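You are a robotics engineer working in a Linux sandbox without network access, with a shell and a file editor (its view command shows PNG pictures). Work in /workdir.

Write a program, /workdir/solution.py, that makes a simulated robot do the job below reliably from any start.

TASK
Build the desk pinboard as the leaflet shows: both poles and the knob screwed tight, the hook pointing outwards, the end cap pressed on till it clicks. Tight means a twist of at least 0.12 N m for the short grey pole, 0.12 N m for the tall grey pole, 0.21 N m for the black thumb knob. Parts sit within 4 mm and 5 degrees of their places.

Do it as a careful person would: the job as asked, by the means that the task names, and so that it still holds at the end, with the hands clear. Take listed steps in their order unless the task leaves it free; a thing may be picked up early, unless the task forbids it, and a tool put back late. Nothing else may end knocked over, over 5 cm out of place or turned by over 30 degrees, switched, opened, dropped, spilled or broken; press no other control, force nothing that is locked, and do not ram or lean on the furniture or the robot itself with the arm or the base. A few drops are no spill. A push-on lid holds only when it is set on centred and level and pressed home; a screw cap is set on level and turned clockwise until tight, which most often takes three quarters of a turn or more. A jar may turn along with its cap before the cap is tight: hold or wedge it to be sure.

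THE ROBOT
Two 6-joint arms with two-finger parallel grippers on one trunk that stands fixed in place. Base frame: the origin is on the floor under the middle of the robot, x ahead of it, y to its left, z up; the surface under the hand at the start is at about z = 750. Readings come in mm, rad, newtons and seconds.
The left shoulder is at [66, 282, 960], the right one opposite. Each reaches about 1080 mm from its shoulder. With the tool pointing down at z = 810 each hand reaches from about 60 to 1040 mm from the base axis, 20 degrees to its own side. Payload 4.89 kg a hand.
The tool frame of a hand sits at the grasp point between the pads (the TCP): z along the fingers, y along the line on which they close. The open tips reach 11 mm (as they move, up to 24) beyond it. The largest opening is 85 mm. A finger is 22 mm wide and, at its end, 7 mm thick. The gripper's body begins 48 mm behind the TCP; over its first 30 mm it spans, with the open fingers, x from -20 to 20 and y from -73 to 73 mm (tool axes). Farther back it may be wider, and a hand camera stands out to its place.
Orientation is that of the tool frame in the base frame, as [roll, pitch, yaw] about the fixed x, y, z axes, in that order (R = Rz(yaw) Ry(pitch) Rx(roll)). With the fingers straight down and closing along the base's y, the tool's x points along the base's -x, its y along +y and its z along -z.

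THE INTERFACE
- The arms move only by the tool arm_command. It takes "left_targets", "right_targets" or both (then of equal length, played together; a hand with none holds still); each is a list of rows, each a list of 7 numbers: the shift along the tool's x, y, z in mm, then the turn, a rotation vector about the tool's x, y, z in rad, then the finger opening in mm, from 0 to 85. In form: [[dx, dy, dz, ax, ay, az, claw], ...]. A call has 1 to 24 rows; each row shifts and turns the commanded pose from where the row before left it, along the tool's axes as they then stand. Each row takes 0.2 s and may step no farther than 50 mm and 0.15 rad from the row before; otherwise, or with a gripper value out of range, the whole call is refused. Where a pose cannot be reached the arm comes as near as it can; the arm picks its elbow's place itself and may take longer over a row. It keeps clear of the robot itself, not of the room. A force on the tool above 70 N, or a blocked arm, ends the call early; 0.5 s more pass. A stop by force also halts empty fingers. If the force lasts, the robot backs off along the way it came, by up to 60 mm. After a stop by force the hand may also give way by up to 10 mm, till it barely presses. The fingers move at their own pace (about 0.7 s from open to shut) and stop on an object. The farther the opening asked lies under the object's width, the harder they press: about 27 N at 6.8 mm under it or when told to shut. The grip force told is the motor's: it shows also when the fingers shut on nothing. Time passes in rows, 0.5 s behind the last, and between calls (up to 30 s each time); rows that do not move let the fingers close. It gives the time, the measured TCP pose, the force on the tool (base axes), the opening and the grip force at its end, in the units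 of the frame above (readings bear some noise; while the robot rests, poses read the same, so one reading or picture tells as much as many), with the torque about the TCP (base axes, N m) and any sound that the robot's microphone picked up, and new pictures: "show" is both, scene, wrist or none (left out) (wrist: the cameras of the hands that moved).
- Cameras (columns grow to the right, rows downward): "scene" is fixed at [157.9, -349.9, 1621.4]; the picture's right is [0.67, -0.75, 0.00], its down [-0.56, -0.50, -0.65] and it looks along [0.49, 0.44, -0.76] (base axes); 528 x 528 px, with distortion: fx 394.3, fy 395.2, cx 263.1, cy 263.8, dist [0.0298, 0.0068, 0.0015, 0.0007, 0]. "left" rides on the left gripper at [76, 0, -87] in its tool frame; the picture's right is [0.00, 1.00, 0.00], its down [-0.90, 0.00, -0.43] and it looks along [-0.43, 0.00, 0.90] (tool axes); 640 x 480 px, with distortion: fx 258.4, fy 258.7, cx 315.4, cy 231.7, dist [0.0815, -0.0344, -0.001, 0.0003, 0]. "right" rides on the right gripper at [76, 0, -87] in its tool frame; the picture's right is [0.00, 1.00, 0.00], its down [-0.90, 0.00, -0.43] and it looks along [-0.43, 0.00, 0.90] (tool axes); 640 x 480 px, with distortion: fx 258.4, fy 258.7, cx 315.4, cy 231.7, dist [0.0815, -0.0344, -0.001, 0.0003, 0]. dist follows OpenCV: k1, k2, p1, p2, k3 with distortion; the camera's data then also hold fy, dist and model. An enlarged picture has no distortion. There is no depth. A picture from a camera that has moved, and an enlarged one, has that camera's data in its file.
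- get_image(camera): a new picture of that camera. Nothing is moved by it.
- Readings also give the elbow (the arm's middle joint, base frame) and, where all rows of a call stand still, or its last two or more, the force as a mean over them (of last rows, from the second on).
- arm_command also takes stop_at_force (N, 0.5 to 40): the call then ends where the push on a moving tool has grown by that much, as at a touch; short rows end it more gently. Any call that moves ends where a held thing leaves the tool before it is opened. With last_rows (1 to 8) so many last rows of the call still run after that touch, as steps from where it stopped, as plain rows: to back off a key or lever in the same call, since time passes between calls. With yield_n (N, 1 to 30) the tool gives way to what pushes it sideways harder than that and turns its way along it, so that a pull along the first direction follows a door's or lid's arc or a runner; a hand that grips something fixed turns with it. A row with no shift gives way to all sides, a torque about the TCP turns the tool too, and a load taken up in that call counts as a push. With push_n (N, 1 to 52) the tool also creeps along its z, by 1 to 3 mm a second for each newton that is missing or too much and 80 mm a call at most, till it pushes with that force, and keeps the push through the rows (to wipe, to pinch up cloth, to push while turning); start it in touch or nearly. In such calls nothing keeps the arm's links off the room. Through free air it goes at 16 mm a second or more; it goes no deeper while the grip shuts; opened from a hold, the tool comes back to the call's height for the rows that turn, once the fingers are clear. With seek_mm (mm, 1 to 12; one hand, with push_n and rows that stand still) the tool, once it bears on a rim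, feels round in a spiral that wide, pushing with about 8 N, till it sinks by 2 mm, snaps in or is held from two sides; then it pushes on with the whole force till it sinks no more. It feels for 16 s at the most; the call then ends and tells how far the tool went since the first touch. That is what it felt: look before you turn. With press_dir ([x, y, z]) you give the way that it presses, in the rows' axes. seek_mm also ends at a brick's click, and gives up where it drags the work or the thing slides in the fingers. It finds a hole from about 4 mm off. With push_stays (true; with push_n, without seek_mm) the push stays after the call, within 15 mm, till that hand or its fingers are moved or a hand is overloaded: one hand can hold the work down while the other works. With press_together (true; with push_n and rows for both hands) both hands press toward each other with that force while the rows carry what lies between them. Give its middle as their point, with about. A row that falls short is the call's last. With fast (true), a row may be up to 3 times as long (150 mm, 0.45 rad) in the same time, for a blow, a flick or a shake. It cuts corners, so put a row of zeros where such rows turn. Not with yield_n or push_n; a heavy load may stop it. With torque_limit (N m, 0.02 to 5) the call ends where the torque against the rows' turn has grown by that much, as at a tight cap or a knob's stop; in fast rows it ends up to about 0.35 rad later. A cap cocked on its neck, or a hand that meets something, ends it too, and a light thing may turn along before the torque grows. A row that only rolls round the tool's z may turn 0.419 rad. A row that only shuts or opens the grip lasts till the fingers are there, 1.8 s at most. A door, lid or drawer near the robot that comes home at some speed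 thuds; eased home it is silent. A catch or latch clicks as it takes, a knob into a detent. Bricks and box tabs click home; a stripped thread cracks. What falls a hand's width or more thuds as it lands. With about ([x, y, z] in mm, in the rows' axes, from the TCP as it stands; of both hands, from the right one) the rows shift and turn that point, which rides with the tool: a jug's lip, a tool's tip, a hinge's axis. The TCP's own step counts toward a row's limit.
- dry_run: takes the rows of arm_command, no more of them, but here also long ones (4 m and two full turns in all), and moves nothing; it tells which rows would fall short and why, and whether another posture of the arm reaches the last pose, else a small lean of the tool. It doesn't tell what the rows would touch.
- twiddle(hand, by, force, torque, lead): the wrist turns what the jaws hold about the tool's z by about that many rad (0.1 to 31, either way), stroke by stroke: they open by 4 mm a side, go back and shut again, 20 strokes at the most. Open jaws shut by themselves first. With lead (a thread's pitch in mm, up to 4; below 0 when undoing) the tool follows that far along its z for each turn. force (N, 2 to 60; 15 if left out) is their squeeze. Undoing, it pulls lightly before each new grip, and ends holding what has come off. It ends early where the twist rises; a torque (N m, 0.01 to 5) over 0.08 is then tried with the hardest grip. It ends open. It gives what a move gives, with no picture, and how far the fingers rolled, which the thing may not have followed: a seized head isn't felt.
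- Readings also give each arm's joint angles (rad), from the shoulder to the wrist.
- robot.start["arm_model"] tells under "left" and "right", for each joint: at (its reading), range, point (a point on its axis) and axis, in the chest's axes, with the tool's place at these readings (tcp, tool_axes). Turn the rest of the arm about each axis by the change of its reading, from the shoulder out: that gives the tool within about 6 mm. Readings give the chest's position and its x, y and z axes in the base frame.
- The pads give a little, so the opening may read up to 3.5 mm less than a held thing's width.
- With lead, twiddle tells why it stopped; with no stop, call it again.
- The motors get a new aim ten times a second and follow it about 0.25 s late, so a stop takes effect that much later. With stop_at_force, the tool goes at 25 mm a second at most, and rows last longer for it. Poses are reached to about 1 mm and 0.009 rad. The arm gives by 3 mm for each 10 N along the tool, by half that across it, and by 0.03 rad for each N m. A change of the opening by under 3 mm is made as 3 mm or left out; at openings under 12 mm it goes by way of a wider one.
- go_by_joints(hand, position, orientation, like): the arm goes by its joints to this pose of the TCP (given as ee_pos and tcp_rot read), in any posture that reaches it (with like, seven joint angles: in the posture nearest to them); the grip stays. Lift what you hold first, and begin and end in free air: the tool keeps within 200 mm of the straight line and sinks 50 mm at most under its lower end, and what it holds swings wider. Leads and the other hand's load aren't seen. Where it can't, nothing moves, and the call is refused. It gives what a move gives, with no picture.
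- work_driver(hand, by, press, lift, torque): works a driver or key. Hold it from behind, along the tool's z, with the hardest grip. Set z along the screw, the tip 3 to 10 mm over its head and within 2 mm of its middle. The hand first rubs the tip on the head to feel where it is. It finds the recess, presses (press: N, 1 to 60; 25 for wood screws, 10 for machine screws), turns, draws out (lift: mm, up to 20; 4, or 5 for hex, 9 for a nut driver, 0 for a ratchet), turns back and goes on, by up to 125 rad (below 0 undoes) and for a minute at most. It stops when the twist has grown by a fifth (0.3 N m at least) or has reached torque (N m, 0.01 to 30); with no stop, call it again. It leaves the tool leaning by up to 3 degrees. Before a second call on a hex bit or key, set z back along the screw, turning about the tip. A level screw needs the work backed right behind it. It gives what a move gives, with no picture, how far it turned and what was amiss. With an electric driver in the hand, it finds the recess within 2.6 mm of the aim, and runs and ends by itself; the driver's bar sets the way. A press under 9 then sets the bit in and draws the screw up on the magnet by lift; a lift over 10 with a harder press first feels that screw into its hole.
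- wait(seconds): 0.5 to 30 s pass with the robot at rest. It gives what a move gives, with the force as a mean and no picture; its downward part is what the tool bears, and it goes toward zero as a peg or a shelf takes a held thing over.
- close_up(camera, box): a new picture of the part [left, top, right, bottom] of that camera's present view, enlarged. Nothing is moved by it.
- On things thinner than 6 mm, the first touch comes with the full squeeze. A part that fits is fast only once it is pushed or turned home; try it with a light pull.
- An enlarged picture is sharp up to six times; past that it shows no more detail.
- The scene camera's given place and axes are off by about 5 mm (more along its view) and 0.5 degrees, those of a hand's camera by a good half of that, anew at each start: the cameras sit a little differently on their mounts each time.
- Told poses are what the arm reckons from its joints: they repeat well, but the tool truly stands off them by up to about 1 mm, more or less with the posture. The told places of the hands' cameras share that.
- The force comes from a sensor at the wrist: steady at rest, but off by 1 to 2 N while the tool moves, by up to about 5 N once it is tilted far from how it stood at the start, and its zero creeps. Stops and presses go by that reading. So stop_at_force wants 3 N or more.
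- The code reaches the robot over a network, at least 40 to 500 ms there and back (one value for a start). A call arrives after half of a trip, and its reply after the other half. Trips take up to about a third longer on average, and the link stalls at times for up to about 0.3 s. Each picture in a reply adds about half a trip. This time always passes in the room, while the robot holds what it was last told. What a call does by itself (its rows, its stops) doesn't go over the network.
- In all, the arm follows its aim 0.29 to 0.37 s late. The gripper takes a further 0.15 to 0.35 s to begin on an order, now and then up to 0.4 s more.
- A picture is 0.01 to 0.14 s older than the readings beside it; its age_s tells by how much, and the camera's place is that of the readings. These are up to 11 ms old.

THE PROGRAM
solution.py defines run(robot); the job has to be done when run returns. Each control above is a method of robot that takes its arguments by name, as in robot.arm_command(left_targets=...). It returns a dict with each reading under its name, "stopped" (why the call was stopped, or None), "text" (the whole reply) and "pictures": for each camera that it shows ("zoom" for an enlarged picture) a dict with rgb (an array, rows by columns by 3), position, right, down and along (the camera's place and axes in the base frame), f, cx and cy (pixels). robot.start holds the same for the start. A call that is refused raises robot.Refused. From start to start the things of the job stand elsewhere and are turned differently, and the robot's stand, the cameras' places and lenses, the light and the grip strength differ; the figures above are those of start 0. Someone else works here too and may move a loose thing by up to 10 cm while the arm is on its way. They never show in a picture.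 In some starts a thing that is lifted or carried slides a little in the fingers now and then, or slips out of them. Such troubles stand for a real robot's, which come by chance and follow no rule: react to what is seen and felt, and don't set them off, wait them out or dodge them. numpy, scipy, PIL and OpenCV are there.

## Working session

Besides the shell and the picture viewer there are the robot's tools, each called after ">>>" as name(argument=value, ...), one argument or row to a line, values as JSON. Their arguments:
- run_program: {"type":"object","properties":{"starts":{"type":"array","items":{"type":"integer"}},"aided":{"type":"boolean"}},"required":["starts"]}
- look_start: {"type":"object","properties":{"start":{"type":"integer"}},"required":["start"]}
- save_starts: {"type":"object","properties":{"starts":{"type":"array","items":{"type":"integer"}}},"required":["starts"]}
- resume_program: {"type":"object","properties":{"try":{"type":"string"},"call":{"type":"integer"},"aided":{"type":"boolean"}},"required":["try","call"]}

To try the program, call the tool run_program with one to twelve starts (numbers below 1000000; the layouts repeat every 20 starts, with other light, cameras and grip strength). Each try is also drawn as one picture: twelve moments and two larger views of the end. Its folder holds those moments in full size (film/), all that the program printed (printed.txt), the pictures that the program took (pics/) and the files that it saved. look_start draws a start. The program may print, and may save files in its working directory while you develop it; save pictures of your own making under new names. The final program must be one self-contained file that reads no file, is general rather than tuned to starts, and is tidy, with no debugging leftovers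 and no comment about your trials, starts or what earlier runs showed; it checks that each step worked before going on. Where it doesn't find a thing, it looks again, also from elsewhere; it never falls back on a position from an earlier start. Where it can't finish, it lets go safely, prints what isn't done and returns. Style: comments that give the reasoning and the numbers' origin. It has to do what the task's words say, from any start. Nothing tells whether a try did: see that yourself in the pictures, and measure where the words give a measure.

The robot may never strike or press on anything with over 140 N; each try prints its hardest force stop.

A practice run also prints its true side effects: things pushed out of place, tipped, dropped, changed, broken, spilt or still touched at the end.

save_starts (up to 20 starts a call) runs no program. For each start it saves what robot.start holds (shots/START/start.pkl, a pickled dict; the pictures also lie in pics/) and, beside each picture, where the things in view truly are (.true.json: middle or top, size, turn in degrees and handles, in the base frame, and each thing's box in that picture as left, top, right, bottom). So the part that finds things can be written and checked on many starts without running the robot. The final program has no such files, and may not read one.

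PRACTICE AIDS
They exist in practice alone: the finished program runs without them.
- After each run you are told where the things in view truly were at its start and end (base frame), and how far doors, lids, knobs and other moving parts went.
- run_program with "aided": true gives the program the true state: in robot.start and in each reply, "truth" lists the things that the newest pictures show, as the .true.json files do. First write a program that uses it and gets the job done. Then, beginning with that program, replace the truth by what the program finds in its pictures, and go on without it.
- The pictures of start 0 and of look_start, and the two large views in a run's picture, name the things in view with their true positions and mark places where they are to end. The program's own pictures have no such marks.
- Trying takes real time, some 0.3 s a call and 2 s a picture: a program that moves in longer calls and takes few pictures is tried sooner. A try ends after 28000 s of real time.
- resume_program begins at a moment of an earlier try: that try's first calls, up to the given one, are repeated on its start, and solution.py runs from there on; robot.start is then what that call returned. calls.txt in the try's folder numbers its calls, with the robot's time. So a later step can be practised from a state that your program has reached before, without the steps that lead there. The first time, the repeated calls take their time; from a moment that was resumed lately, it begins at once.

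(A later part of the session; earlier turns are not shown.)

```bash
cd /workdir && cat src/40_arm.py src/45_scan.py
```

```text
# ======================================================================================
# An arm, its gripper and its camera
# ======================================================================================

# Lengths from robot.start["arm_model"]: the upper arm, the forearm, the link between the
# last two wrist joints, the TCP's distance from them, and how far the tool runs inward of
# the plane in which the arm bends.
UPPER_ARM, FOREARM, WRIST_LINK, TOOL, OFFSET = 425.0, 392.0, 100.0, 242.0, 134.0
REACH = UPPER_ARM + FOREARM - 10   # never quite stretched
TRUNK = 200.0                      # the wrist stays this far ahead of the robot's middle
ROLL_LIMIT = 2.98                  # the last joint ends at 3.05


class Setback(Exception):
    """A step did not work; it may be tried again."""


class Arm:
    def __init__(self, robot, hand):
        self.robot, self.hand = robot, hand
        self.side = 1 if hand == "left" else -1
        self.root = np.add(robot.start["chest position"], robot.start["arm_model"][hand]["point"][0])
        self.snapped = False   # whether a snap has been heard
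        self.read(robot.start)
        self.aim, self.opening = self.pose, 85.0
        # Where it waits: high, short of the desk, with its camera on the desk's middle.
        self.home = frame((400, 370 * self.side, 1200), turn(z=-0.85 * self.side) @ turn(y=-0.45) @ DOWN)
        self.lens = robot.start["pictures"][hand]
        self.picture_size = np.array(self.lens["rgb"].shape[1::-1])
        self.camera = inverse(self.pose) @ camera_pose(self.lens)   # in the tool's frame, as told
        self.mount = np.eye(4)                                      # its correction
        self.touching = False
        self.refused = []                                           # poses that it would not go to
        self.part, self.in_hand, self.held = None, None, None       # what it holds, how, how wide

    # ---- geometry ----

    def wrist(self, place, axis):
        """For a tool at this place along this axis: the wrist's middle, the way in which
        the arm reaches out, the way to its left, and the way of the wrist's link."""
        middle = place - TOOL * axis
        x, y = (middle - self.root)[:2]
        bearing = math.atan2(y, x) + self.side * math.asin(min(OFFSET / math.hypot(x, y), 1))
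        ahead = np.array([math.cos(bearing), math.sin(bearing), 0])
        left = np.cross(UP, ahead)
        return middle, ahead, left, unit(np.cross(axis, left))

    def roll(self, pose):
        """The last joint's angle."""
        link = self.wrist(pose[:3, 3], pose[:3, 2])[3]
        return math.atan2(link @ pose[:3, 1], -link @ pose[:3, 0])

    def rolled(self, place, axis, roll):
        """The tool's pose at this place, along this axis, with the last joint at this angle."""
        link = self.wrist(place, axis)[3]
        return frame(place, np.array([-link, np.cross(link, axis), axis]).T @ turn(z=roll))

    def balls(self, pose):
        """Centres and radii of balls that fill the arm's links, and by how many mm the pose is in reach."""
        middle, ahead, left, link = self.wrist(pose[:3, 3], pose[:3, 2])
        inward, bend = -self.side * left, middle - WRIST_LINK * link
        out, up = (bend - self.root) @ ahead, (bend - self.root) @ UP
        span = math.hypot(out, up)
        margin = min(span - 250, REACH - span, bend[0] - TRUNK, middle[0] - TRUNK,
                     100 * (ROLL_LIMIT - abs(self.roll(pose))),
                     100 * (0.9 - abs(pose[:3, 2] @ left)))   # pointing aside, the wrist would be singular
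        rise = math.atan2(up, out) + math.acos(min((UPPER_ARM ** 2 + span ** 2 - FOREARM ** 2)
                                                   / (2 * UPPER_ARM * span), 1))
        elbow = self.root + UPPER_ARM * (math.cos(rise) * ahead + math.sin(rise) * UP)
        # The radii are the housings' as pictures show them, and 8 mm to spare.
        links = [(self.root + 138 * inward, elbow + 138 * inward, 66),
                 (elbow + 138 * inward, elbow + 7 * inward, 66),
                 (elbow + 7 * inward, bend - 127 * inward, 50),
                 (bend - 150 * inward, bend, 48),
                 (bend - 20 * link, middle, 48),
                 (middle - 20 * pose[:3, 2], middle + 60 * pose[:3, 2], 48)]
        pieces = [np.linspace([*a, r], [*b, r], int(np.linalg.norm(b - a) / 25) + 2) for a, b, r in links]
        return np.vstack(pieces)[:, :3], np.vstack(pieces)[:, 3], margin

    def reaches(self, pose):
        return self.balls(pose)[2] > 0

    def bodies(self, pose, spare=0.0, opening=None):
        """The arm with its tool at this pose, as the other arm has to mind it."""
        centres, radii, _ = self.balls(pose)
        return [(pose, gripper(opening or self.width) + [CAMERA_HOUSING]),
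                (np.eye(4), [Balls(centres, radii + spare)])]

    def facing(self, point, bearing, dip, distance):
        """The tool's pose from which the camera sees the point 8 degrees off the fingers' way,
        in the middle of the field that they leave free."""
        eye = point - distance * (turn(z=bearing) @ turn(y=dip))[:, 0]
        axes = turn(z=bearing) @ turn(y=dip + 0.14 - math.pi / 2) @ DOWN
        return frame(eye - axes @ self.camera[:3, 3], axes)

    # ---- moving ----

    def read(self, reply):
        angles = reply[self.hand + "_tcp_rot"]
        self.pose = frame(reply[self.hand + "_ee_pos"], Rotation.from_euler("xyz", angles).as_matrix())
        self.width = reply[self.hand + "_gripper_width"]
        self.force = np.array(reply[self.hand + "_ft_force"])
        self.reply = reply
        self.snapped |= "heard: snap" in reply["text"]

    def rows(self, poses):
        """The command that leads the aim through the poses.

        The robot takes shifts to 0.1 mm; what a row loses by that, the next one makes up for.
        """
        rows = []
        for pose in poses:
            step = inverse(self.aim) @ pose
            step = np.r_[step[:3, 3].round(1), rotvec(step[:3, :3]).round(4)]
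            self.aim = self.aim @ twist(step)
            rows.append([*map(float, [*step, self.opening])])
        return {self.hand + "_targets": rows}

    def follow(self, poses, **options):
        """Play one row for each pose; returns why the arm stopped early, or None."""
        way = unit((poses[-1] - self.aim)[:3, 3] + 1e-6 * UP)
        for first in range(0, len(poses), 24):
            self.read(self.robot.arm_command(**self.rows(poses[first:first + 24]), **options))
            stopped = self.reply["stopped"]
            miss = self.pose[:3, 3] - self.aim[:3, 3]
            if stopped and "on the row's line" in stopped:   # a touch, always on a straight way
                self.aim = frame(self.aim[:3, 3] + (miss @ way) * way, self.pose[:3, :3])
            elif stopped or "push_n" in options:
                self.aim = self.pose
            elif np.linalg.norm(miss) > 8:
                self.aim, stopped = self.pose, "it fell short"
            elif not options and not self.touching:
                self.resync(miss)
            if stopped:
                return stopped
        return None

    def resync(self, miss):
        """Keep self.aim on the robot's own aim, from which the rows count.

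        The arm stands up to 0.45 mm (each way) and 0.005 rad off its aim; more is drift.
        """
        self.aim = shifted(self.aim, miss * (1 if np.linalg.norm(miss) > 1 else 0.2))
        if np.linalg.norm(rotvec(self.aim[:3, :3].T @ self.pose[:3, :3])) > 0.011:
            self.aim = frame(self.aim[:3, 3], self.pose[:3, :3])

    def move(self, pose, step=30, **options):
        return self.follow(between(self.aim, pose, step) + [pose], **options)

    def lift(self, by, step=15):
        return self.move(raised(self.aim, by), step)

    def feel_down(self, by, step=2.5, force=6):
        """Go down till something is touched; short rows keep the touch gentle."""
        return self.move(raised(self.aim, -by), step, stop_at_force=force)

    def height(self, goal):
        """How far the held part is aimed over this goal."""
        return (self.aim @ self.in_hand - goal)[2, 3]

    def weigh(self):
        """The mean force and torque on the tool while it rests."""
        self.read(self.robot.wait(seconds=0.5))
        return np.array([self.force, self.reply[self.hand + "_ft_torque"]])

    def grip(self, opening):
        self.opening = min(opening, 85.0)
        self.follow([self.aim] * 3)

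    def load(self):
        """Points on what it holds, in the tool's frame."""
        return apply(self.in_hand, skin(self.part.solids, 12)) if self.part else None

    def check_hold(self):
        if self.part and abs(self.width - self.held) > 2:
            raise Setback(f"the {self.part.name} has slipped out of its grip")

    # ---- looking ----

    def pixels(self, pose, points):
        """Where the camera has the points in its picture, with the tool at this pose."""
        local = apply(inverse(pose @ self.camera), points)
        slopes = local[:, :2] / np.maximum(local[:, 2:], 20)
        # The lens's first term of distortion is all that matters for framing.
        slopes *= 1 + self.lens["dist"][0] * np.minimum((slopes ** 2).sum(1, keepdims=True), 1)
        return self.lens["f"] * slopes + [self.lens["cx"], self.lens["cy"]]

    def frames(self, pose, points):
        pixels = self.pixels(pose, points)
        return ((pixels > 0) & (pixels < self.picture_size)).all()

    def look(self, points, margin=12):
        """An enlarged picture that frames the points, as far as the camera sees them."""
        size = self.picture_size
        pixels = np.clip(self.pixels(self.pose, points), 0, size)
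        low, high = pixels.min(0) - margin, pixels.max(0) + margin
        box = size * np.clip(((high - low) / size).max(), 1 / 6, 1)   # sharp up to six times
        corner = np.clip((low + high - box) / 2, 0, size - box)
        reply = self.robot.close_up(camera=self.hand, box=[*map(round, [*corner, *(corner + box)])])
        return View(reply["pictures"]["zoom"], self.hand, self.mount, [(self.pose, gripper(self.width))])


def between(start, end, step):
    """Poses on the straight way, at most step mm and 0.14 rad (a row's limit is 0.15) apart."""
    shift, swing = end[:3, 3] - start[:3, 3], rotvec(start[:3, :3].T @ end[:3, :3])
    count = math.ceil(max(np.linalg.norm(shift) / step, np.linalg.norm(swing) / 0.14, 1e-3))
    return [frame(start[:3, 3] + share * shift, start[:3, :3] @ turn(*(share * swing)))
            for share in np.arange(1, count + 1) / count]

# ======================================================================================
# Finding things by their colours, in several views at once
# ======================================================================================

# How each colour differs from the desk beside it, and by how much that varies: in the
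# logarithms of green, of red over green and of blue over green. Light and colour cast
# cancel out in these differences.
COLOURS = {
    "desk": ((0, 0, 0), (0.45, 0.016, 0.022)),
    "slate": ((-0.23, -0.09, 0.17), (0.14, 0.025, 0.03)),
    "black": ((-0.85, -0.075, 0.135), (0.22, 0.03, 0.045)),
    "grey": ((-0.17, -0.055, 0.04), (0.2, 0.03, 0.03)),
    "cream": ((0.33, -0.055, 0.1), (0.2, 0.025, 0.025)),
    "wood": ((0.1, 0.08, -0.15), (0.3, 0.03, 0.045)),
    "pink": ((-0.08, 0.23, 0.08), (0.25, 0.04, 0.03)),
    "teal": ((-0.3, -0.7, 0.13), (0.45, 0.25, 0.06)),
    "purple": ((-0.7, 0.03, 0.5), (0.45, 0.05, 0.15)),
    "blue": ((-0.2, -0.37, 0.63), (0.35, 0.08, 0.1)),
    "yellow": ((0.45, -0.06, -0.78), (0.3, 0.07, 0.15)),
}
VOXEL = 4.0   # mm; a quarter of the thinnest thing that is looked for


class Tints:
    """The colours of one view. `patch` is a box round a piece of the desk top, and `hue`
    is about how the desk looks to this camera, if that is known."""

    def __init__(self, view, patch, hue):
        self.view = view
        red, green, blue = cv2.split(np.log(cv2.GaussianBlur(view.rgb.astype(np.float32), (0, 0), 1) + 8))
        tints = np.dstack([green, red - green, blue - green])
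        rows, columns = np.mgrid[1.5:green.shape[0]:4, 1.5:green.shape[1]:4]
        slopes = (np.c_[columns.ravel(), rows.ravel()] - view.centre) / view.f
        rays = np.c_[slopes, np.ones(len(slopes))] @ view.pose[:3, :3].T
        self.ground = view.eye + rays * (view.eye[2] - TABLE) / np.maximum(-rays[:, 2:], 0.1)
        self.open = ~self.covered(view.screens)
        on_desk = self.mask(patch.distance(self.ground) < 1) & self.open
        hues = tints[on_desk][::7, 1:]
        if hue is None:   # it is the commonest on the patch, and warmer than most things on it
            hue = np.array([np.percentile(hues[:, 0], 65), np.percentile(hues[:, 1], 35)])
        for _ in range(6):
            hue = np.average(hues, 0, np.exp(-((hues - hue) ** 2).sum(1) / 0.03 ** 2) + 1e-9)
        self.hue = hue
        tints[..., 1:] -= hue
        bare = (on_desk & (np.linalg.norm(tints[..., 1:], axis=2) < 0.04)).astype(np.float32)
        tints -= (cv2.GaussianBlur(tints * bare[..., None], (0, 0), 25) + 0.01 * tints[bare > 0].mean(0)) / (
            cv2.GaussianBlur(bare, (0, 0), 25)[..., None] + 0.01)
        self.tints = tints
        self.like_desk = self.likeness("desk")

    def mask(self, flags):
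        """From the coarse grid of rays to the picture's pixels."""
        height, width = self.view.rgb.shape[:2]
        return cv2.resize(flags.reshape(-1, width // 4).astype(np.float32), (width, height)) > 0

    def covered(self, bodies):
        return self.mask(hidden(self.ground, self.view.eye, bodies))

    def likeness(self, colour):
        middle, tolerance = np.float32(COLOURS[colour])
        return np.exp(-0.5 * (((self.tints - middle) / tolerance) ** 2).sum(2))

    def match(self, colour):
        """For each pixel 0 to 1: whether it has this colour rather than the desk's or any other."""
        like = self.likeness(colour)
        return like / (like + 0.03 + (colour != "desk") * self.like_desk)


def inner_points(thing):
    """For each of a thing's colours, points a little under its surface."""
    points = np.random.default_rng(0).uniform(thing.hull.low, thing.hull.high, (40000, 3))
    solids = [solid for solid in thing.solids if solid.colour]
    distances = np.array([solid.distance(points) for solid in solids])
    colours = np.array([solid.colour for solid in solids])[distances.argmin(0)]
    under_skin = np.abs(distances.min(0) + 2.5) < 1.5
    return {colour: points[(colours == colour) & under_skin][:200] for colour in set(colours)}


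def ring_points(thing, rest):
    """Points on the desk 4 to 10 mm round a thing that rests in this way, in its own frame."""
    if thing.solids is LEAFLET:   # which hides the desk behind it; its ends count as much as its front
        return np.array([point for k in range(50) for point in (
            (k * 89 % 420 - 210, -7, 0), ((-217, 217)[k % 2], k * 17 % 50, 0))])
    corners = apply(rest, thing.hull.skin(1000))
    grid = np.mgrid[tuple(slice(a - 12, b + 12, 2) for a, b in zip(corners.min(0)[:2], corners.max(0)))]
    points = np.c_[grid.reshape(2, -1).T, np.full(grid[0].size, -1)]
    bare = ~hidden(points, 1e6 * UP, [(rest, thing.solids)])
    away = 2 * cv2.distanceTransform(np.uint8(bare).reshape(grid[0].shape), cv2.DIST_L2, 5).ravel()
    return apply(inverse(rest), np.random.default_rng(0).permutation(points[(away > 4) & (away < 10)])[:200])


def shell_points(thing):
    """Points 6 to 12 mm outside a thing's hull, in its own frame."""
    points = np.random.default_rng(0).uniform(thing.hull.low - 12, thing.hull.high + 12, (2000, 3))
    return points[np.abs(thing.hull.distance(points) - 9) < 3][:200]


class Scan:
    """The space over the desk, seen from several places.

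    A point inside a thing has that thing's colour in every view; a point beside it has not.
    """

    def __init__(self, views, top, hues, patch=None):
        self.tints = [Tints(view, patch or top, hues.get(view.hand)) for view in views]
        self.low = np.array([*(top.low[:2] - 20), TABLE - VOXEL / 2])
        self.size = np.array([*np.ceil((top.high - top.low + 40)[:2] / VOXEL), 62], int)
        self.bare = self.on_desk("desk")

    def votes(self, tints, colour, heights):
        """For the cells at these heights: whether one view shows the colour there, and whether it counts."""
        view = tints.view
        image = np.dstack([tints.match(colour) * tints.open, tints.open])
        lens = np.array([[view.f, 0, view.centre[0]], [0, view.f, view.centre[1]], [0, 0, 1]])
        planes = (np.c_[VOXEL * np.eye(3)[:, 1::-1], [*self.low[:2], z] - view.eye] for z in heights)
        layers = [cv2.warpPerspective(image, lens @ view.pose[:3, :3].T @ plane, tuple(self.size[1::-1]),
                                      flags=cv2.WARP_INVERSE_MAP | cv2.INTER_LINEAR) for plane in planes]
        return np.transpose(layers, (3, 1, 2, 0))

    def on_desk(self, colour):
        """Where any view shows this colour on the desk's top."""
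        return np.max([self.votes(tints, colour, [TABLE])[0, ..., 0] for tints in self.tints], 0)

    def volume(self, colour, doubt):
        """The share of the views that show this colour, for each cell; the lowest cells lie under the
        desk's top. The doubt counts as so many views against it."""
        heights = self.low[2] + VOXEL * np.arange(self.size[2])
        shown, counted = sum(self.votes(tints, colour, heights) for tints in self.tints)
        return shown / (counted + doubt) * (heights > TABLE)

    def cells(self, places):
        cells = np.clip(np.rint((places - self.low) / VOXEL).astype(int), 0, self.size - 1)
        return tuple(np.moveaxis(cells, -1, 0))

    def desk_top(self):
        """The box round the large pieces of desk colour; the leaflets' pictures give pieces of up to 70 mm."""
        bare = cv2.morphologyEx(np.uint8(self.bare > 0.5), cv2.MORPH_OPEN, np.ones((7, 7)))
        pieces = cv2.connectedComponents(bare)[1]
        large = np.bincount(pieces.ravel()) * VOXEL ** 2 > 100 ** 2
        places = self.low[:2] + VOXEL * np.argwhere(large[pieces] & (bare > 0))
        if len(places) * VOXEL ** 2 < 300 ** 2:
            raise Setback("the desk is not in view")
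        return Box(*zip(places.min(0), places.max(0)), (TABLE, TABLE))

    def explain(self, thing):
        """Take the pixels that show a thing out of the search for the next ones."""
        for tints in self.tints:
            cover = cv2.dilate(np.uint8(tints.covered([thing.body])), np.ones((3, 3))) > 0
            if thing.solids is not LEAFLET:   # which has pictures of all the parts on it
                cover &= sum(map(tints.match, {solid.colour for solid in thing.solids} - {None})) > 0.2
            tints.open = tints.open & ~cover

    def judge(self, groups, ground):
        """A function that tells for poses, up to 1, whether a thing's colours are seen there
        (groups of its points, each with a volume), and the ground at the points of a ring round it."""
        def score(poses, ring, use=None):
            if len(poses) > 2000:   # by halves, to spare memory
                return np.concatenate([score(half, ring, use) for half in np.array_split(poses, 2)])

            def mean(points, table):
                places = points[:use] @ poses[:, :3, :3].transpose(0, 2, 1) + poses[:, None, :3, 3]
                return table[self.cells(places)[:table.ndim]].mean(1)
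            return np.mean([mean(*group) ** 0.5 for group in groups], 0) ** 2 * (0.3 + 0.7 * mean(ring, ground))
        return score

    def colours(self, thing, doubt=0.3):
        return [(points, self.volume(colour, doubt)) for colour, points in inner_points(thing).items()]

    def desk_judge(self, thing):
        """A judge for a thing with bare desk round it. Brown card may lie at a leaflet's foot."""
        card = self.on_desk("wood") if thing.solids is LEAFLET else 0
        return self.judge(self.colours(thing), np.maximum(self.bare, card))

    def candidates(self, thing, judge, rest):
        """The best few poses for a thing that rests on the desk in this way."""
        places = self.low + VOXEL * np.mgrid[5:self.size[0] - 5:2, 5:self.size[1] - 5:2, :1].reshape(3, -1).T
        places[:, 2] = TABLE + apply(rest, thing.middle)[2]
        turns = [turn(z=yaw) @ rest[:3, :3] for yaw in (thing.yaws if thing.yaw_shows(rest) else [0])]
        return best_poses(thing, partial(judge, ring=ring_points(thing, rest)), places, turns, (5, 5, 0, 0, 0, 0.06))

    def leads(self, part):
        """The best few poses for a part that may lie anyhow, and on top of other things."""
        groups = self.colours(part, 1.5)   # in mid air, one or two views agree by chance
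        coloured = np.max([volume for _, volume in groups], 0)
        score = partial(self.judge(groups, 1 - coloured), ring=shell_points(part))
        thick = uniform_filter(coloured, 3)[6:-6, 6:-6, ::2]   # not in the dark gap behind the desk
        cells = np.array(np.unravel_index(np.argsort(-thick, None)[:6000], thick.shape)).T * [1, 1, 2] + [6, 6, 0]
        turns = [turn(z=yaw) @ tip for tip in part.tips for yaw in (ALL_ROUND if part.yaw_shows(tip) else [0])]
        poses = best_poses(part, score, self.low + VOXEL * cells, turns, (3, 3, 3, 0.05, 0.05, 0.05))
        return [pose for pose in poses if score(pose[None])[0] > 0.15]


def best_poses(thing, score, places, turns, scatter):
    """Up to five poses, 30 mm apart, that score best with the thing's middle at one of the places."""
    shortlist = []
    for axes in turns:
        poses = np.tile(thing.centred(np.zeros(3), axes), (len(places), 1, 1))
        poses[:, :3, 3] += places
        shortlist.append(poses[np.argsort(-score(poses, use=10))[:200]])
    poses = np.vstack(shortlist)
    poses, found = poses[np.argsort(-score(poses))], []
    while len(poses) and len(found) < 5:
        found.append(polish(score, poses[0], thing.middle, scatter))
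        poses = poses[np.linalg.norm((poses - poses[0])[:, :2] @ [*thing.middle, 1], axis=1) > 30]
    return found


def polish(score, pose, middle, scatter):
    """Climb to the best pose nearby, by ever smaller random steps."""
    random = np.random.default_rng(0)
    for share in (1, 1, 0.6, 0.6, 0.3, 0.3, 0.15):
        about = frame(apply(pose, middle))
        trials = np.array([pose] + [about @ twist(step) @ inverse(about) @ pose
                                    for step in random.normal(0, share, (60, 6)) * scatter])
        pose = trials[score(trials).argmax()]
    return pose
```

```bash
cd /workdir && cat src/50_plan.py src/55_desk.py
```

```text
# ======================================================================================
# Planning: grips, routes and viewpoints that keep the whole arm clear of the room
# ======================================================================================

HOVER = 55.0   # lifts a pole out of its block, and brings the finger tips over any part


@lru_cache(None)
def hand_balls(opening):
    """Points on the hand, and the room that each wants: 0.5 mm at the tips, more further up."""
    solids = gripper(opening) + [CAMERA_HOUSING]
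    points = np.vstack([solid.skin(7 if solid.high[2] > -10 else 13) for solid in solids])
    return points, 0.5 + 0.04 * (tip_reach(opening) - points[:, 2])


def clearance(arm, pose, opening, bodies, within, load=None):
    """The gaps between the bodies and the arm, with a load's points in the tool's frame.

    A pose out of reach counts as one more gap, below 0. A way may go 5 mm beyond the reach
    that is asked of a goal, so that a goal at its limit can also be left again.
    """
    centres, sizes, margin = arm.balls(pose)
    points, radii = hand_balls(round(opening))
    if load is not None:
        points, radii = np.vstack([points, load]), np.r_[radii, np.zeros(len(load))]
    return np.r_[gaps(np.vstack([apply(pose, points), centres]), np.r_[radii, sizes], bodies, within),
                 within if margin > -5 else margin]


def crowding(arm, poses, opening, bodies, load=None):
    """0 where all the poses leave 12 mm of room, up to 1 for each tight spot, inf at a touch."""
    worst = 0.0
    for pose in poses:
        room = clearance(arm, pose, opening, bodies, 12.0, load)
        if room.min() < 0:
            return math.inf
        worst = max(worst, ((1 - room / 12) ** 2).sum())
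    return worst


def cheapest(options, extra_cost):
    """Of (cost, option) pairs, the one with the least cost once the dear extra is added."""
    best = (math.inf, None)
    for cost, option in sorted(options, key=lambda pair: pair[0]):
        if cost >= best[0]:
            break
        cost += extra_cost(option)
        if cost < best[0]:
            best = (cost, option)
    return best


def strain(arm, pose, most_slant=1.0):
    """A cost for awkward poses: far from upright, rolled far, far away, or like one that failed."""
    slant = math.acos(np.clip(-pose[2, 2], -1, 1))
    if slant > most_slant or not arm.reaches(pose):
        return math.inf
    failures = sum(np.linalg.norm((pose - other)[:3] * [100, 100, 100, 0.5]) < 70 for other in arm.refused)
    return (0.6 * slant + 0.1 * abs(arm.roll(pose)) + np.linalg.norm(pose[:3, 3] - arm.root) / 2000
            + 2 * failures)


def handiest(arm, part, poses, grip, lift, opening, bodies):
    """Of these poses of a part, the one that best suits a hand that comes down on it, and its cost."""
    most_slant = 1.65 if part.solids is PANEL else 1.0   # only a level hand can stand the panel up

    def crowded(pose):
        tool = pose @ grip
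        way = [raised(tool, height) for height in np.linspace(0, lift, int(lift / 40) + 2)]
        way += [backed(tool, by) for by in (HOVER / 2, HOVER) if abs(tool[2, 1]) > 0.1]
        return crowding(arm, way, opening, bodies)

    return cheapest([(strain(arm, pose @ grip, most_slant), pose) for pose in poses], crowded)


def pulled_in(arm, pose):
    """The pose, drawn toward the shoulder till the arm reaches it."""
    for _ in range(30):
        if arm.reaches(pose):
            break
        pose = shifted(pose, 10 * unit((arm.root - pose[:3, 3]) * [1, 1, 0]))
    return pose


def way_through(arm, stops, step):
    """Poses from stop to stop; the last joint turns evenly, so it never runs into its end."""
    poses = [stops[0]]
    for start, end in zip(stops, stops[1:]):
        rolls = arm.roll(start), arm.roll(end)
        count = int(abs(rolls[1] - rolls[0]) / 0.8) + 1
        for share in np.arange(1, count + 1) / count:
            mix = start + share * (end - start)
            poses += between(poses[-1], arm.rolled(mix[:3, 3], unit(mix[:3, 2]),
                                                   np.interp(share, (0, 1), rolls)), step)
    return poses[1:]


def route(arm, start, goal, opening, bodies, load):
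    """Stops on a way to the goal: straight if there is 25 mm of room, else up and over."""
    def room_at(pose):
        return clearance(arm, pose, opening, bodies, 25.0, load).min()

    def shortfall(poses):
        """How much room is missing; near its ends a way cannot have more than they have."""
        worst = 0.0
        for pose in poses:
            wanted = min([25.0] + [room + 0.15 * np.linalg.norm((pose - end)[:3, 3]) - 2
                                   for end, room in ends])
            room = room_at(pose)
            if room < min(wanted, 2):
                return math.inf
            worst = max(worst, wanted - room)
        return 30 * worst

    ends = [(pose, room_at(pose)) for pose in (start, goal)]
    options = [[start, goal]]
    for rise, pull in product(range(0, 321, 40), (0, 120)):
        level = max(start[2, 3], goal[2, 3]) + rise
        first, last = (pulled_in(arm, raised(pose, level - pose[2, 3])) for pose in (start, goal))
        half_way = way_through(arm, [first, last], 40)
        middle = half_way[len(half_way) // 2]
        toward_home = unit(np.array([350, 150 * arm.side, level]) - middle[:3, 3])
        options.append([start, first, shifted(middle, pull * toward_home), last, goal])
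    lengths = [np.linalg.norm(np.diff(np.array(stops)[:, :3, 3], axis=0), axis=1).sum()
               for stops in options]
    _, stops = cheapest(zip(lengths, options), lambda stops: shortfall(way_through(arm, stops, 20)))
    return stops


def clear_way(arm, start, goal, opening, bodies, load=None):
    """The stops on a clear way; None if there is none. Detours lead by way of the arm's home,
    or of a pose high over the desk, where the wrist is well away from the trunk."""
    plan = partial(route, arm, opening=opening, bodies=bodies, load=load)
    stops = plan(start, goal)
    for via in [arm.home] + [frame((600, y * arm.side, 1220), DOWN) for y in (300, 0)]:
        if stops is None and via is not start and via is not goal:
            there = plan(start, via)
            back = there and plan(via, goal)
            stops = back and there + back[1:]
    return stops


# ======================================================================================
# The desk as the robot knows it, and moving about over it
# ======================================================================================

SEEN = 0.5   # a thing's edges find a support of 0.6 to 1 at its place, under 0.45 elsewhere


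def placed(parts):
    """The parts' solids in the pinboard's frame."""
    return [moved(solid, part.place[:3, 3]) for part in parts for solid in part.solids]


class Desk:
    def __init__(self, robot):
        self.robot = robot
        self.arms = [Arm(robot, "left"), Arm(robot, "right")]
        self.base, self.parts = Thing("base", BASE), kit()
        self.block, self.rest = Thing("pole block", POLE_BLOCK, 2), Thing("panel rest", PANEL_REST, 2)
        self.things = [self.base, *self.parts, self.block, self.rest, *bystanders()]
        self.top, self.walls = None, []
        self.hues = {}    # the desk's, for each hand's camera
        self.built = []   # the parts that are on the pinboard

    def bodies(self, *without):
        for arm in self.arms:
            if arm.part:
                arm.part.pose = arm.pose @ arm.in_hand
        return [thing.body for thing in self.things if thing.pose is not None and thing not in without]

    def obstacles(self, arm, *without):
        other = self.other(arm)
        return self.bodies(arm.part, *without) + self.walls + other.bodies(other.aim, 10)

    def other(self, arm):
        return self.arms[arm is self.arms[0]]

    def to_do(self):
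        return [part for part in self.parts if part not in self.built]

    def goal(self, part):
        return self.base.pose @ part.place

    def on_board(self, part):
        """Whether the part is on its stud or pole, however far down."""
        off = inverse(self.goal(part)) @ part.pose
        return np.linalg.norm(off[:2, 3]) < 4 and off[2, 2] > 0.98 and -4 < off[2, 3] < part.over

    def move_board(self, pose):
        for part in self.built:
            part.pose = pose @ inverse(self.base.pose) @ part.pose
        self.base.pose = pose

    # ---- moving ----

    def way(self, arm, start, goal):
        return clear_way(arm, start, goal, arm.opening, self.obstacles(arm), arm.load())

    def go(self, arm, goal):
        if np.linalg.norm((goal - arm.aim)[:3] * [50, 50, 50, 1]) < 3:
            return
        stops = self.way(arm, arm.aim, goal)
        stopped = "no way is clear" if stops is None else arm.follow(
            way_through(arm, stops, 25 if arm.part else 40) + [goal])
        arm.check_hold()
        if stopped:
            arm.refused.append(goal)
            raise Setback(f"the {arm.hand} arm did not get there: {stopped}")

    def park(self, arm):
        self.go(arm, arm.home)
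        if not arm.part and arm.opening < 85:
            arm.grip(85)   # open fingers leave the camera most room

    def park_both(self):
        """One arm may stand in the other's way home, and then goes first."""
        for arm in sorted(self.arms, key=lambda arm: self.way(arm, arm.aim, arm.home) is None):
            self.park(arm)

    def travel(self, arm, goal, opening=None):
        """Go there with the other arm out of the way, and with the fingers no wider than need be."""
        self.park(self.other(arm))
        if opening is not None and opening < arm.opening:
            arm.grip(opening)
        self.go(arm, goal)
        if opening is not None and opening > arm.opening:
            arm.grip(opening)

    def withdraw(self, arm):
        """Take a hand up, till it and what it holds are out from among the things."""
        for step in range(20):
            room = clearance(arm, arm.aim, arm.opening, self.obstacles(arm), 20.0, arm.load())
            higher = (raised if arm.part or step > 3 else backed)(arm.aim, 15)
            if room[:-1].min() >= 20 or not arm.reaches(higher) or arm.move(higher, 5, stop_at_force=20):
                break
        arm.touching = False

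    # ---- measuring ----

    def view(self, arm, points):
        return arm.look(points).behind(self.other(arm).bodies(self.other(arm).pose))

    def fit(self, solids, guess, views, subjects, *spreads, about=None):
        """Fit the subjects' solids to views in which all other things may hide something.

        Of several spreads, a later and wider one has to do clearly better to be believed.
        """
        views = [view.behind(self.bodies(*subjects)) for view in views]
        fits = [fit(solids, guess, views, spread, about) for spread in spreads]
        return max(enumerate(fits), key=lambda pair: pair[1].support - 0.05 * pair[0])[1]

    def board(self):
        """The pinboard as far as it is built, as one thing. The hook is left out, since it droops."""
        board = Thing("board", BASE + placed(part for part in self.built if part.solids is not HOOK))
        board.pose = self.base.pose
        return board

    def fit_board(self, part, views, rims):
        """Where the views show the board, exactly so at the rims that the part goes over.

        All that is built makes sure that no edge is taken for another. But the parts have up
        to 1 mm of play, so the last word goes to those that the rims belong to.
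        """
        about = frame(rims.mean(0))
        everything = [self.base] + [other for other in self.built if other.solids is not HOOK]
        rough = self.fit(self.board().solids, self.base.pose, views, everything,
                         (5, 5, 3, 0.004, 0.004, 0.02), about=about)
        if rough.support < 0.45:
            raise Setback("the base is not where it was")
        poles = [other for other in self.built if other.solids in POLES]
        carriers, solids = (([self.parts[0]], placed(self.parts[:1])) if part.solids is CUP
                            else ([self.base] + poles, BASE + placed(poles)))
        back = self.base.pose @ inverse(rough.pose)
        exact = self.fit(solids, self.base.pose, [view.moved(back) for view in views], carriers,
                         (1.2, 1.2, 0.6, 0.001, 0.001, 0.005), about=about)
        # Seen end-on, edges hardly tell the board's distance, which the arm knows to 2.5 mm.
        pose, middle = inverse(back) @ exact.pose, rims.mean(0)
        ray = unit(middle - views[0].eye)
        farther = (apply(pose @ inverse(self.base.pose), middle) - middle) @ ray
        return shifted(pose, ray * (np.clip(farther, -2.5, 2.5) - farther))

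    def measure(self, arm, thing, guess, *spreads):
        view = self.view(arm, apply(guess, thing.hull.skin(40)))
        return self.fit(thing.solids, guess, [view], [thing], *spreads)

    def measure_loose(self, arm, part):
        """Look whether a loose part is still where it was, and exactly where."""
        lean = 0.03 if part.solids in POLES + (PANEL,) else 0
        spread = (6, 6, 1, lean, lean, 0.04 * part.yaw_shows(part.pose))
        view = self.view(arm, apply(part.pose, part.hull.skin(40)))
        # The ledge's long edges would also fit if it had been moved lengthwise.
        guesses = [part.pose @ frame((x, 0, 0)) for x in (range(-108, 109, 12) if part.solids is LEDGE else [0])]
        found = max((self.fit(part.solids, guess, [view], [part], spread, about=frame(apply(guess, part.middle)))
                     for guess in guesses), key=lambda found: found.evidence)
        if found.support < SEEN:
            part.astray = True
            raise Setback(f"the {part.name} is no longer where it was")
        part.pose = found.pose

    def sunk(self, part, pose):
        """Whether other things fill a good share of the room that the part would take at this pose."""
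        points = apply(pose, np.vstack(list(inner_points(part).values())))
        inside = [solid.distance(apply(inverse(at), points)) < 0
                  for at, solids in self.bodies(part, self.block, self.rest) + self.walls for solid in solids]
        return np.any(inside, 0).mean() > 0.15

    def make_out(self, part, views):
        """How a part lies that is within about 12 mm of its pose, from close views."""
        x, y, z = part.size
        spread = np.array([12, 12, 12, *np.minimum(16 / np.array([max(y, z), max(x, z), max(x, y)]), 0.27)])
        spread[5] *= not part.round

        def fitted(pose, share):
            return self.fit(part.solids, pose, views, [part], share * spread, about=pose @ frame(part.middle))

        poses = part.lookalikes(part.pose)
        for share in (1, 0.4, 0.2):   # the best guesses get further rounds
            fits = sorted((fitted(pose, share) for pose in poses), key=lambda found: -found.evidence)
            poses = [found.pose for found in fits[:4]]
        if part.mouth is None:
            return fits[0]
        views = [view.behind(self.bodies(part) + self.walls) for view in views]
        ends = [fits[0], fitted(part.upended(poses[0]), 0.25)]   # where neither shows its mouth, the edges decide
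        return max(ends, key=lambda found: max(mouth_seen(part, found.pose, views), -0.1))
```

```bash
cd /workdir && cat src/58_survey.py src/62_witness.py src/65_fork.py
```

```text
# ======================================================================================
# Looking over the whole desk: at the start, and whenever something is not as expected
# ======================================================================================

class Survey:
    """Finds things in a set of views, the large ones first, and updates their poses.

    Colours propose a few places for a thing; its edges decide among them and give its pose.
    What is not found keeps its pose, since it may only be hidden.
    """

    def __init__(self, desk, views, things):
        self.desk, self.views, self.scan = desk, views, Scan(views, desk.top, desk.hues)
        self.found = []
        held = [arm.part for arm in desk.arms]
        loose = [thing for thing in things if thing not in [desk.rest, *desk.built, *held] and not thing.astray]
        for thing in sorted(loose, key=Thing.bulk, reverse=True):
            if thing is desk.base:
                self.find_board()
            elif self.find(thing, [thing]) and thing.solids is PANEL:
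                desk.rest.pose = thing.pose @ inverse(IN_HOLDER)

    def find_board(self):
        desk = self.desk
        board = desk.board()
        if self.find(board, [desk.base, *desk.built]):
            desk.move_board(board.pose)

    def find(self, thing, subjects):
        found = None if thing.pose is None else self.refine(thing, thing.pose, subjects)
        pose = found.pose if found and found.support > SEEN + 0.1 else self.search(thing, subjects)
        if pose is not None:
            thing.pose = pose
            self.scan.explain(thing)
            self.found += subjects
        return pose is not None

    def search(self, thing, subjects):
        """The best pose for a thing that is not plainly where it was; None if there is none."""
        judge, block = self.scan.desk_judge(thing), self.desk.block
        guesses = [] if thing.pose is None else [thing.pose]
        if thing.solids in POLES and block.pose is not None:
            guesses += [block.pose @ frame((x, 0, 0)) @ IN_HOLDER for x in (-32, 32)]
        proposed = [pose for rest in thing.rests for pose in self.scan.candidates(thing, judge, rest)]
        if len(thing.spins) == 1 and thing.solids is not LEAFLET:
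            proposed += [thing.reversed(pose) for pose in proposed]

        def colour(pose):
            return judge(pose[None], ring_points(thing, raised(pose, -TABLE)))[0]

        best = (0, None)
        for guess in guesses + sorted(filter(lambda pose: colour(pose) > 0.08, proposed), key=colour, reverse=True):
            if colour(guess) + 1 < best[0]:
                continue
            found = self.refine(thing, guess, subjects)
            if found.support > SEEN and found.support + colour(found.pose) > best[0]:
                best = (found.support + colour(found.pose), found.pose)
        return best[1]

    def leads(self, part):
        """Where to look closely for a part that is not plainly to be seen, the likeliest place first."""
        desk = self.desk
        leads = [part.pose] if part.pose is not None and desk.on_board(part) else []
        leads += [self.search(part, [part]), *self.scan.leads(part), desk.goal(part)]
        for lead in filter(lambda pose: pose is not None, leads):
            # The colours don't show the gap under a part that lies on something.
            clear = (raised(lead, rise) for rise in range(0, 25, 3) if not desk.sunk(part, raised(lead, rise)))
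            yield from islice(clear, 1)

    def refine(self, thing, guess, subjects):
        along = 70 if thing.solids is LEAFLET else 10   # a leaflet's colours hardly tell where it ends
        about = frame(apply(guess, thing.middle), turn(z=math.atan2(guess[1, 2], guess[0, 2])))
        return self.desk.fit(thing.solids, guess, self.views, subjects,
                             (10, along, 0, 0, 0, 0 if thing.round else 0.06), about=about)


# Ways to fly over the desk: how far short of its back edge, how far shifted to the right, how turned.
FLIGHTS = ((290, 0, 0), (400, 110, 0.6), (220, -110, -0.6))


class Surveyor:
    """Takes the hands' cameras over the desk."""

    def __init__(self, desk):
        self.desk = desk
        self.calibrated = False
        self.scan = None   # the latest

    def find_desk(self):
        """Find the desk's top and the walls, from high up and near the robot."""
        desk, room = self.desk, Box((300, 1200), (-950, 950), (TABLE, TABLE))
        for arm in desk.arms:
            arm.lift(1220 - arm.aim[2, 3], 45)
            arm.move(frame((540, 240 * arm.side, 1220), DOWN), 45)
        views = [desk.view(arm, room.skin(300)) for arm in desk.arms]
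        # The task says that the desk lies under the hands at the start.
        scan = Scan(views, room, {}, Box((600, 850), (-600, 550), (TABLE, TABLE)))
        desk.top, desk.hues = scan.desk_top(), {tints.view.hand: tints.hue for tints in scan.tints}
        desk.top.low[1] -= 100   # to the right it runs on, out of sight
        # The desk stands in a corner: walls rise about 20 mm behind its back and its left edge.
        back, left, far = *(desk.top.high[:2] + 15), 3000
        desk.walls = [(np.eye(4), [Box(*spans)]) for spans in (
            ((desk.top.low[0] - 30, far), (-far, far), (0, TABLE)),
            ((back, far), (-far, far), (0, far)), ((0, far), (left, far), (0, far)))]

    def fly_over(self, arms, flight):
        """Views from these hands, 450 mm over the desk."""
        desk, views = self.desk, []
        back, left = desk.top.high[:2]
        near, aside, yaw = flight
        desk.park_both()
        for arm in arms:
            first, second = (230, 480) if arm.side > 0 else (730, 980)
            stations = [(near, first), (near - 200, first), (near - 200, second), (near, second)]
            stations += [(near, 1230)] * (arm.side < 0)
            for x, y in [(back - dx, left - dy - aside) for dx, dy in stations]:
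                pose = pulled_in(arm, frame((x, y, 1200), turn(z=yaw) @ DOWN))
                if clearance(arm, pose, 85, desk.obstacles(arm), 25.0).min() >= 25:
                    desk.go(arm, pose)
                    strip = Box((desk.top.low[0], back), (y - 300, y + 300), (TABLE, TABLE))
                    views.append(desk.view(arm, strip.skin(300)))
            desk.park(arm)
        return views

    def survey(self, wanted):
        """Bring all poses up to date; look again from elsewhere till the wanted things are found."""
        views = []
        for flight in FLIGHTS:
            views = views[-9:] + self.fly_over([arm for arm in self.desk.arms if not arm.part], flight)
            survey = Survey(self.desk, views, self.desk.things)
            missing = [thing for thing in wanted if thing not in survey.found]
            if self.desk.base not in missing:
                doubtful = [part for part in missing if part.astray or flight is FLIGHTS[-1]]
                traced = [part for part in doubtful if self.examine(part, survey.leads(part))]
                wanted = missing = [part for part in missing if part not in traced]
            self.scan = survey.scan
            self.scan.tints.clear()   # they are large, and only the map of the bare desk is needed again
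            if not missing:
                return
        raise Setback("not found: " + ", ".join(thing.name for thing in missing))

    def examine(self, part, leads):
        """Look closely at one lead after the other, till the part is made out; returns whether it is."""
        desk, best = self.desk, Fit(None, SEEN, 0)
        part.astray = True
        for part.pose in leads:
            found = self.look_closely(part)
            if found and found.support > SEEN and found.evidence > best.evidence and not desk.sunk(part, found.pose):
                best = found
            if best.support > SEEN + 0.15:
                break
        part.pose = best.pose
        if part.pose is None:
            return False
        if part.solids in (SPACER, PANEL):
            part.pose = max([part.pose, part.upended(part.pose)], key=lambda pose: pose[2, 2])
        for rest in part.rests:
            if part.pose[2, 2] > 0.99 and abs(part.pose[2, 3] - TABLE - rest[2, 3]) < 3:
                part.pose, part.astray = frame((*part.pose[:2, 3], TABLE), turn(z=heading(part.pose))) @ rest, False
        return True

    def look_closely(self, part):
        """What a free hand's camera makes of a part at about its pose; None if neither gets there."""
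        desk, middle = self.desk, apply(part.pose, part.middle)
        for arm in sorted(desk.arms, key=lambda arm: -arm.side * middle[1]):
            if not arm.part:
                with suppress(Setback):
                    desk.park(desk.other(arm))
                    return desk.make_out(part, Witness(desk, arm, part, middle[None]).portraits())
        return None

    def calibrate(self):
        """Calibrate both cameras on the ledge, which is large, bright and sharp-edged."""
        desk, ledge = self.desk, self.desk.parts[0]
        # Till then the cameras disagree by some mm, so each looks for the ledge on its own.
        if not any(Survey(desk, self.fly_over([arm], flight), [ledge]).found
                   for flight, arm in product(FLIGHTS, desk.arms)):
            raise Setback("the ledge is not found")
        for arm in desk.arms:
            views = []
            for yaw, aside in ((0, 0), (-1.48, 0), (1.48, 0), (0, 100 * arm.side)):
                x, y, _ = apply(ledge.pose, ledge.middle)
                desk.travel(arm, frame((x, y + aside, 1060), turn(z=yaw) @ DOWN))
                views.append(arm.look(apply(ledge.pose, ledge.hull.skin(300)), 20))
            mount, pose, error = calibrate(LEDGE, ledge.pose, views, arm.mount)
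            if not error < 1:
                raise Setback(f"the {arm.hand} camera's views of the ledge do not agree")
            arm.mount, ledge.pose = mount, pose
        self.calibrated = True

    def free_spots(self, part, turns):
        """For eight places: the part's poses there, of those with these turns, that leave 15 mm of
        bare desk round it. Roomy places come first, near the part and not near a wall."""
        scan = self.scan
        cells = np.indices(scan.bare.shape).reshape(2, -1).T
        places = np.c_[scan.low[:2] + VOXEL * cells, np.full(len(cells), TABLE)]
        bare = (scan.bare > 0.5) & ~hidden(places, 1e6 * UP, self.desk.bodies(part)).reshape(scan.bare.shape)
        room = VOXEL * cv2.distanceTransform(np.uint8(bare), cv2.DIST_L2, 5)
        worth = (np.minimum(room.ravel(), 80) - 0.1 * np.linalg.norm(places - part.pose[:3, 3], axis=1)
                 + 0.2 * np.minimum(self.desk.top.high[:2] - places[:, :2], (150, 250)).sum(1))
        places, points = places[np.argsort(-worth)], skin(part.solids, 12)
        for _ in range(8):
            poses = [part.centred(places[0], axes) for axes in turns]
            yield [raised(pose, TABLE - part.lowest(pose)) for pose in poses
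                   if room[scan.cells(apply(pose, points))[:2]].min() > 15]
            places = places[np.linalg.norm(places - places[0], axis=1) > 60]


# ======================================================================================
# One hand's camera watches what the other hand does
# ======================================================================================

class Witness:
    """Measures a part against the rims on the board, from two sides.

    Part and board are seen in the same pictures, so the errors of arms and cameras cancel.
    keep_clear: bodies that the arm has to leave room for.
    """

    def __init__(self, desk, arm, part, rims, keep_clear=()):
        self.desk, self.arm, self.part, self.rims = desk, arm, part, rims
        self.lookouts = self.choose_lookouts(desk.obstacles(arm) + list(keep_clear))

    def choose_lookouts(self, bodies):
        desk, arm, other = self.desk, self.arm, self.desk.other(self.arm)
        points = (self.rims[:, None] + Box((-9, 9), (-9, 9), (2, 12)).skin(20)).reshape(-1, 3)
        middle, surroundings = points.mean(0), np.vstack([cube(rim, 35) for rim in self.rims])
        screens, held = desk.bodies(self.part) + other.bodies(other.aim), [self.part.body] * bool(other.part)
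        corners = apply(self.part.pose, self.part.hull.skin(60))
        options = []
        for bearing, dip, distance in product(np.radians(range(-135, 136, 15)), (0.5, 0.75, 1.05),
                                              (260, 340, 450, 600)):
            pose = arm.facing(middle, bearing, dip, distance)
            cost = 0.3 * strain(arm, pose) + 0.5 * dip + distance / 900
            if (cost < math.inf and arm.frames(pose, surroundings)
                    and clearance(arm, pose, arm.opening, bodies, 40.0).min() >= 30):
                eye, in_the_way = (pose @ arm.camera)[:3, 3], screens + [(pose, gripper(arm.opening))]
                cost += 4 * hidden(points, eye, in_the_way + held).mean() + 2 * hidden(corners, eye, in_the_way).mean()
                options.append((cost, unit(middle - eye), pose))
        while len(options) > 1:
            pair = min(combinations(options, 2), key=lambda pair: (
                pair[0][0] + pair[1][0] + 2 * (pair[0][1] @ pair[1][1]) ** 2))
            poses = self.nearest_first([option[2] for option in pair])
            barred = next((end for start, end in zip([arm.aim] + poses, poses)
                           if desk.way(arm, start, end) is None), None)
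            if barred is None:
                return poses
            options = [option for option in options if option[2] is not barred]
        raise Setback("there is no room to look")

    def nearest_first(self, poses):
        return sorted(poses, key=lambda pose: np.linalg.norm(pose - self.arm.aim))

    def portraits(self):
        """Views of a loose part from both lookouts; of a pole, also of each end."""
        desk, part, views = self.desk, self.part, []
        spots = [(part.middle, part.size.max() / 2 + 15)]
        spots += [(z * UP, 30) for z in (0, part.size[2]) if part.solids in POLES]
        for pose in self.lookouts:
            desk.go(self.arm, pose)
            views += [desk.view(self.arm, cube(apply(part.pose, point), reach)) for point, reach in spots]
        return views

    def sight(self, rounds, spread, about=None):
        """The part's pose as both lookouts show it, well within the spread of one of the guesses.

        rounds: lists of guesses; a further one is tried only if none so far fits well.
        """
        desk, arm, part, views = self.desk, self.arm, self.part, []
        for pose in self.nearest_first(self.lookouts):
            desk.go(arm, pose)
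            whole = desk.view(arm, apply(desk.base.pose, desk.board().hull.skin(40)))
            close = [desk.view(arm, cube(rim, 35)) for rim in self.rims]
            back = desk.base.pose @ inverse(desk.fit_board(part, [whole] + close, self.rims))
            views += [view.moved(back) for view in close + [desk.view(arm, apply(part.pose, part.hull.skin(40)))]]
        # In a grip the panel is as much thinner, rings and all, as the fingers have closed.
        holder = desk.other(arm)
        squash = np.diag([1, min(holder.width / 12, 1) if holder.part and part.solids is PANEL else 1, 1, 1])
        fits = []
        for guesses in rounds:
            fits += [desk.fit(part.solids, guess @ squash, views, [part], np.divide(spread, 3), spread, about=about)
                     for guess in guesses]
            found = max(fits, key=lambda found: found.evidence)
            if found.support > SEEN + 0.1:
                break
        if found.support < 0.45:
            raise Setback(f"the {part.name} is not seen where it should be")
        return found.pose @ inverse(squash)


# ======================================================================================
# The panel takes both hands
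# ======================================================================================

class Fork:
    """Lowers the panel on to the poles without squeezing it.

    A grip squashes the felt panel, rings and all, and then they don't go over the poles.
    So the other hand's open fingers carry it from below, like a fork, while the hand that
    brought it only keeps it upright. Its own weight takes it down, so nothing can be forced.
    """

    LOWEST = 38.0   # the fork stays over the ledge's tray

    def __init__(self, desk, guide, panel, goal):
        self.desk, self.guide, self.arm, self.panel, self.goal = desk, guide, desk.other(guide), panel, goal
        self.shift = np.zeros(3)                   # of both hands, in the pinboard's frame
        self.height = panel.gates[0].height - 1    # of the panel over its place
        self.top = None                            # the guide's pose, if the panel were at its place

    def pose(self, height):
        """The fork under the panel at this height. It comes from the robot's side, and tips
        as it sinks, to keep its camera and wrist over the things on the desk."""
        ahead = self.goal[:3, 1] * np.sign(self.goal[0, 1])
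        pitch = np.interp(height, (self.LOWEST, 186), (0.7, 0.1))
        axes = turn(z=math.atan2(ahead[1], ahead[0])) @ turn(y=pitch - math.pi / 2) @ DOWN
        # The panel's near edge lies on the fingers' sides, 15 mm from their tips.
        edge = apply(self.goal, (-6, 0, height)) - 5 * ahead
        return frame(edge - axes @ [-11, 0, tip_reach(85) - 15], axes)

    def cost(self, grip):
        """How tight the fork's way is, with the guide in this grip."""
        bodies = self.desk.bodies(self.panel) + self.desk.walls
        return max(crowding(self.arm, [self.pose(height), self.pose(height) @ frame((0, 0, -60))], 85,
                            bodies + self.guide.bodies(raised(self.goal @ grip, height), 10, 16))
                   for height in np.linspace(self.height, self.LOWEST, 7))

    def ride(self, height, step=3.0, wiggle=0.0):
        """Take both hands to this height. The wiggle goes to and fro, since a circling
        one would walk the panel round the first pole."""
        beats = [(1, 0), (1, 0), (-1, 0), (-1, 0), (0, 0), (0, 1), (0, 1), (0, -1), (0, -1), (0, 0)]
        heights = np.linspace(self.height, height, math.ceil(abs(height - self.height) / step) + 2)[1:]
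        shifts = [self.shift + [*(wiggle * np.array(beats[k % 10])), 0] for k in range(len(heights) - 1)]
        rows = [(self.goal[:3, :3] @ shift, h) for shift, h in zip(shifts + [self.shift], heights)]
        for first in range(0, len(rows), 24):
            chunk = rows[first:first + 24]
            reply = self.desk.robot.arm_command(
                **self.guide.rows([shifted(self.top, shift + h * UP) for shift, h in chunk]),
                **self.arm.rows([shifted(self.pose(h), shift) for shift, h in chunk]), stop_at_force=15)
            for arm in (self.guide, self.arm):
                arm.read(reply)
                if reply["stopped"]:
                    arm.aim = arm.pose
            self.height = (self.guide.aim - self.top)[2, 3]
            if reply["stopped"]:
                raise Setback("a hand met something while lowering the panel")

    def rings(self, spread):
        """Where the fork's camera sees the two lower rings, from where they should be."""
        desk, guess = self.desk, raised(self.goal, self.height)
        view = desk.view(self.arm, apply(guess, self.panel.hull.skin(40)))
        self.panel.pose = guess
        rings = np.array([(STUD, 0, 0), (-STUD, 0, 0)])
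        view = view.moved(desk.base.pose @ inverse(desk.fit_board(self.panel, [view], apply(guess, rings))))
        found = desk.fit(PANEL, guess, [view], [self.panel], spread, about=guess @ frame((STUD, 0, 0)))
        return apply(inverse(guess) @ found.pose, rings) - rings, found.support

    def pass_gate(self, gate):
        """Take one of the four rings over its pole's end, and look whether the panel has followed."""
        first, second = self.panel.gates[:2]
        for wiggle in (0.5, 1.0, 1.5, 2.0, 2.5):
            self.ride(min(gate.height + 4, first.height - 1 + 5 * (wiggle > 0.5)))
            # On one pole alone the panel can swing. Shifting its middle swings the far ring twice as much.
            for _ in range(3 if gate is second else 0):
                (_, off), support = self.rings((0.6, 0.6, 2, 0.02, 0.01, 0.05))
                if support < SEEN or abs(off[1]) < 1:
                    break
                self.shift[1] -= np.clip(0.55 * off[1], -3, 3)
                self.ride(self.height)
            depth = min(13, gate.height - self.LOWEST)
            self.ride(gate.height - depth, 0.5, wiggle)
            off, support = self.rings((1, 1, 12, 0.01, 0.06, 0.01))
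            if support > SEEN and off[:, 2].max() < max(depth / 2, 3.5):
                return
        raise Setback("a ring of the panel does not go over its pole")

    def leave(self):
        self.arm.move(self.arm.aim @ frame((0, 0, -60)), 5)
        self.arm.touching = False

    def lower(self):
        guide, arm, start = self.guide, self.arm, self.height
        guide.feel_down(guide.height(self.goal) - start - 2.5)
        guide.check_hold()
        under = raised(self.pose(start), -12)
        self.desk.go(arm, under @ frame((0, 0, -45)))
        arm.touching = True
        arm.move(under, 10)
        arm.move(self.pose(start), 3)
        guide.grip(12.5)
        guide.part, self.top = None, raised(guide.aim, -start)
        try:
            for gate in self.panel.gates:
                self.pass_gate(gate)
        except Setback:   # hand the panel back to the guide, for a new start
            with suppress(Setback):
                self.ride(start + 3)
            guide.grip(0)
            guide.part = self.panel
            self.leave()
            guide.move(raised(guide.aim, 40), 5, stop_at_force=10)
            raise
        # For the rest of the way a touch of the pads (about 1.5 N) takes over.
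        guide.grip(16)
        guide.grip(11.2)
        self.leave()
        guide.feel_down(self.height + 3)
        guide.grip(24)
        self.panel.pose = self.goal
```

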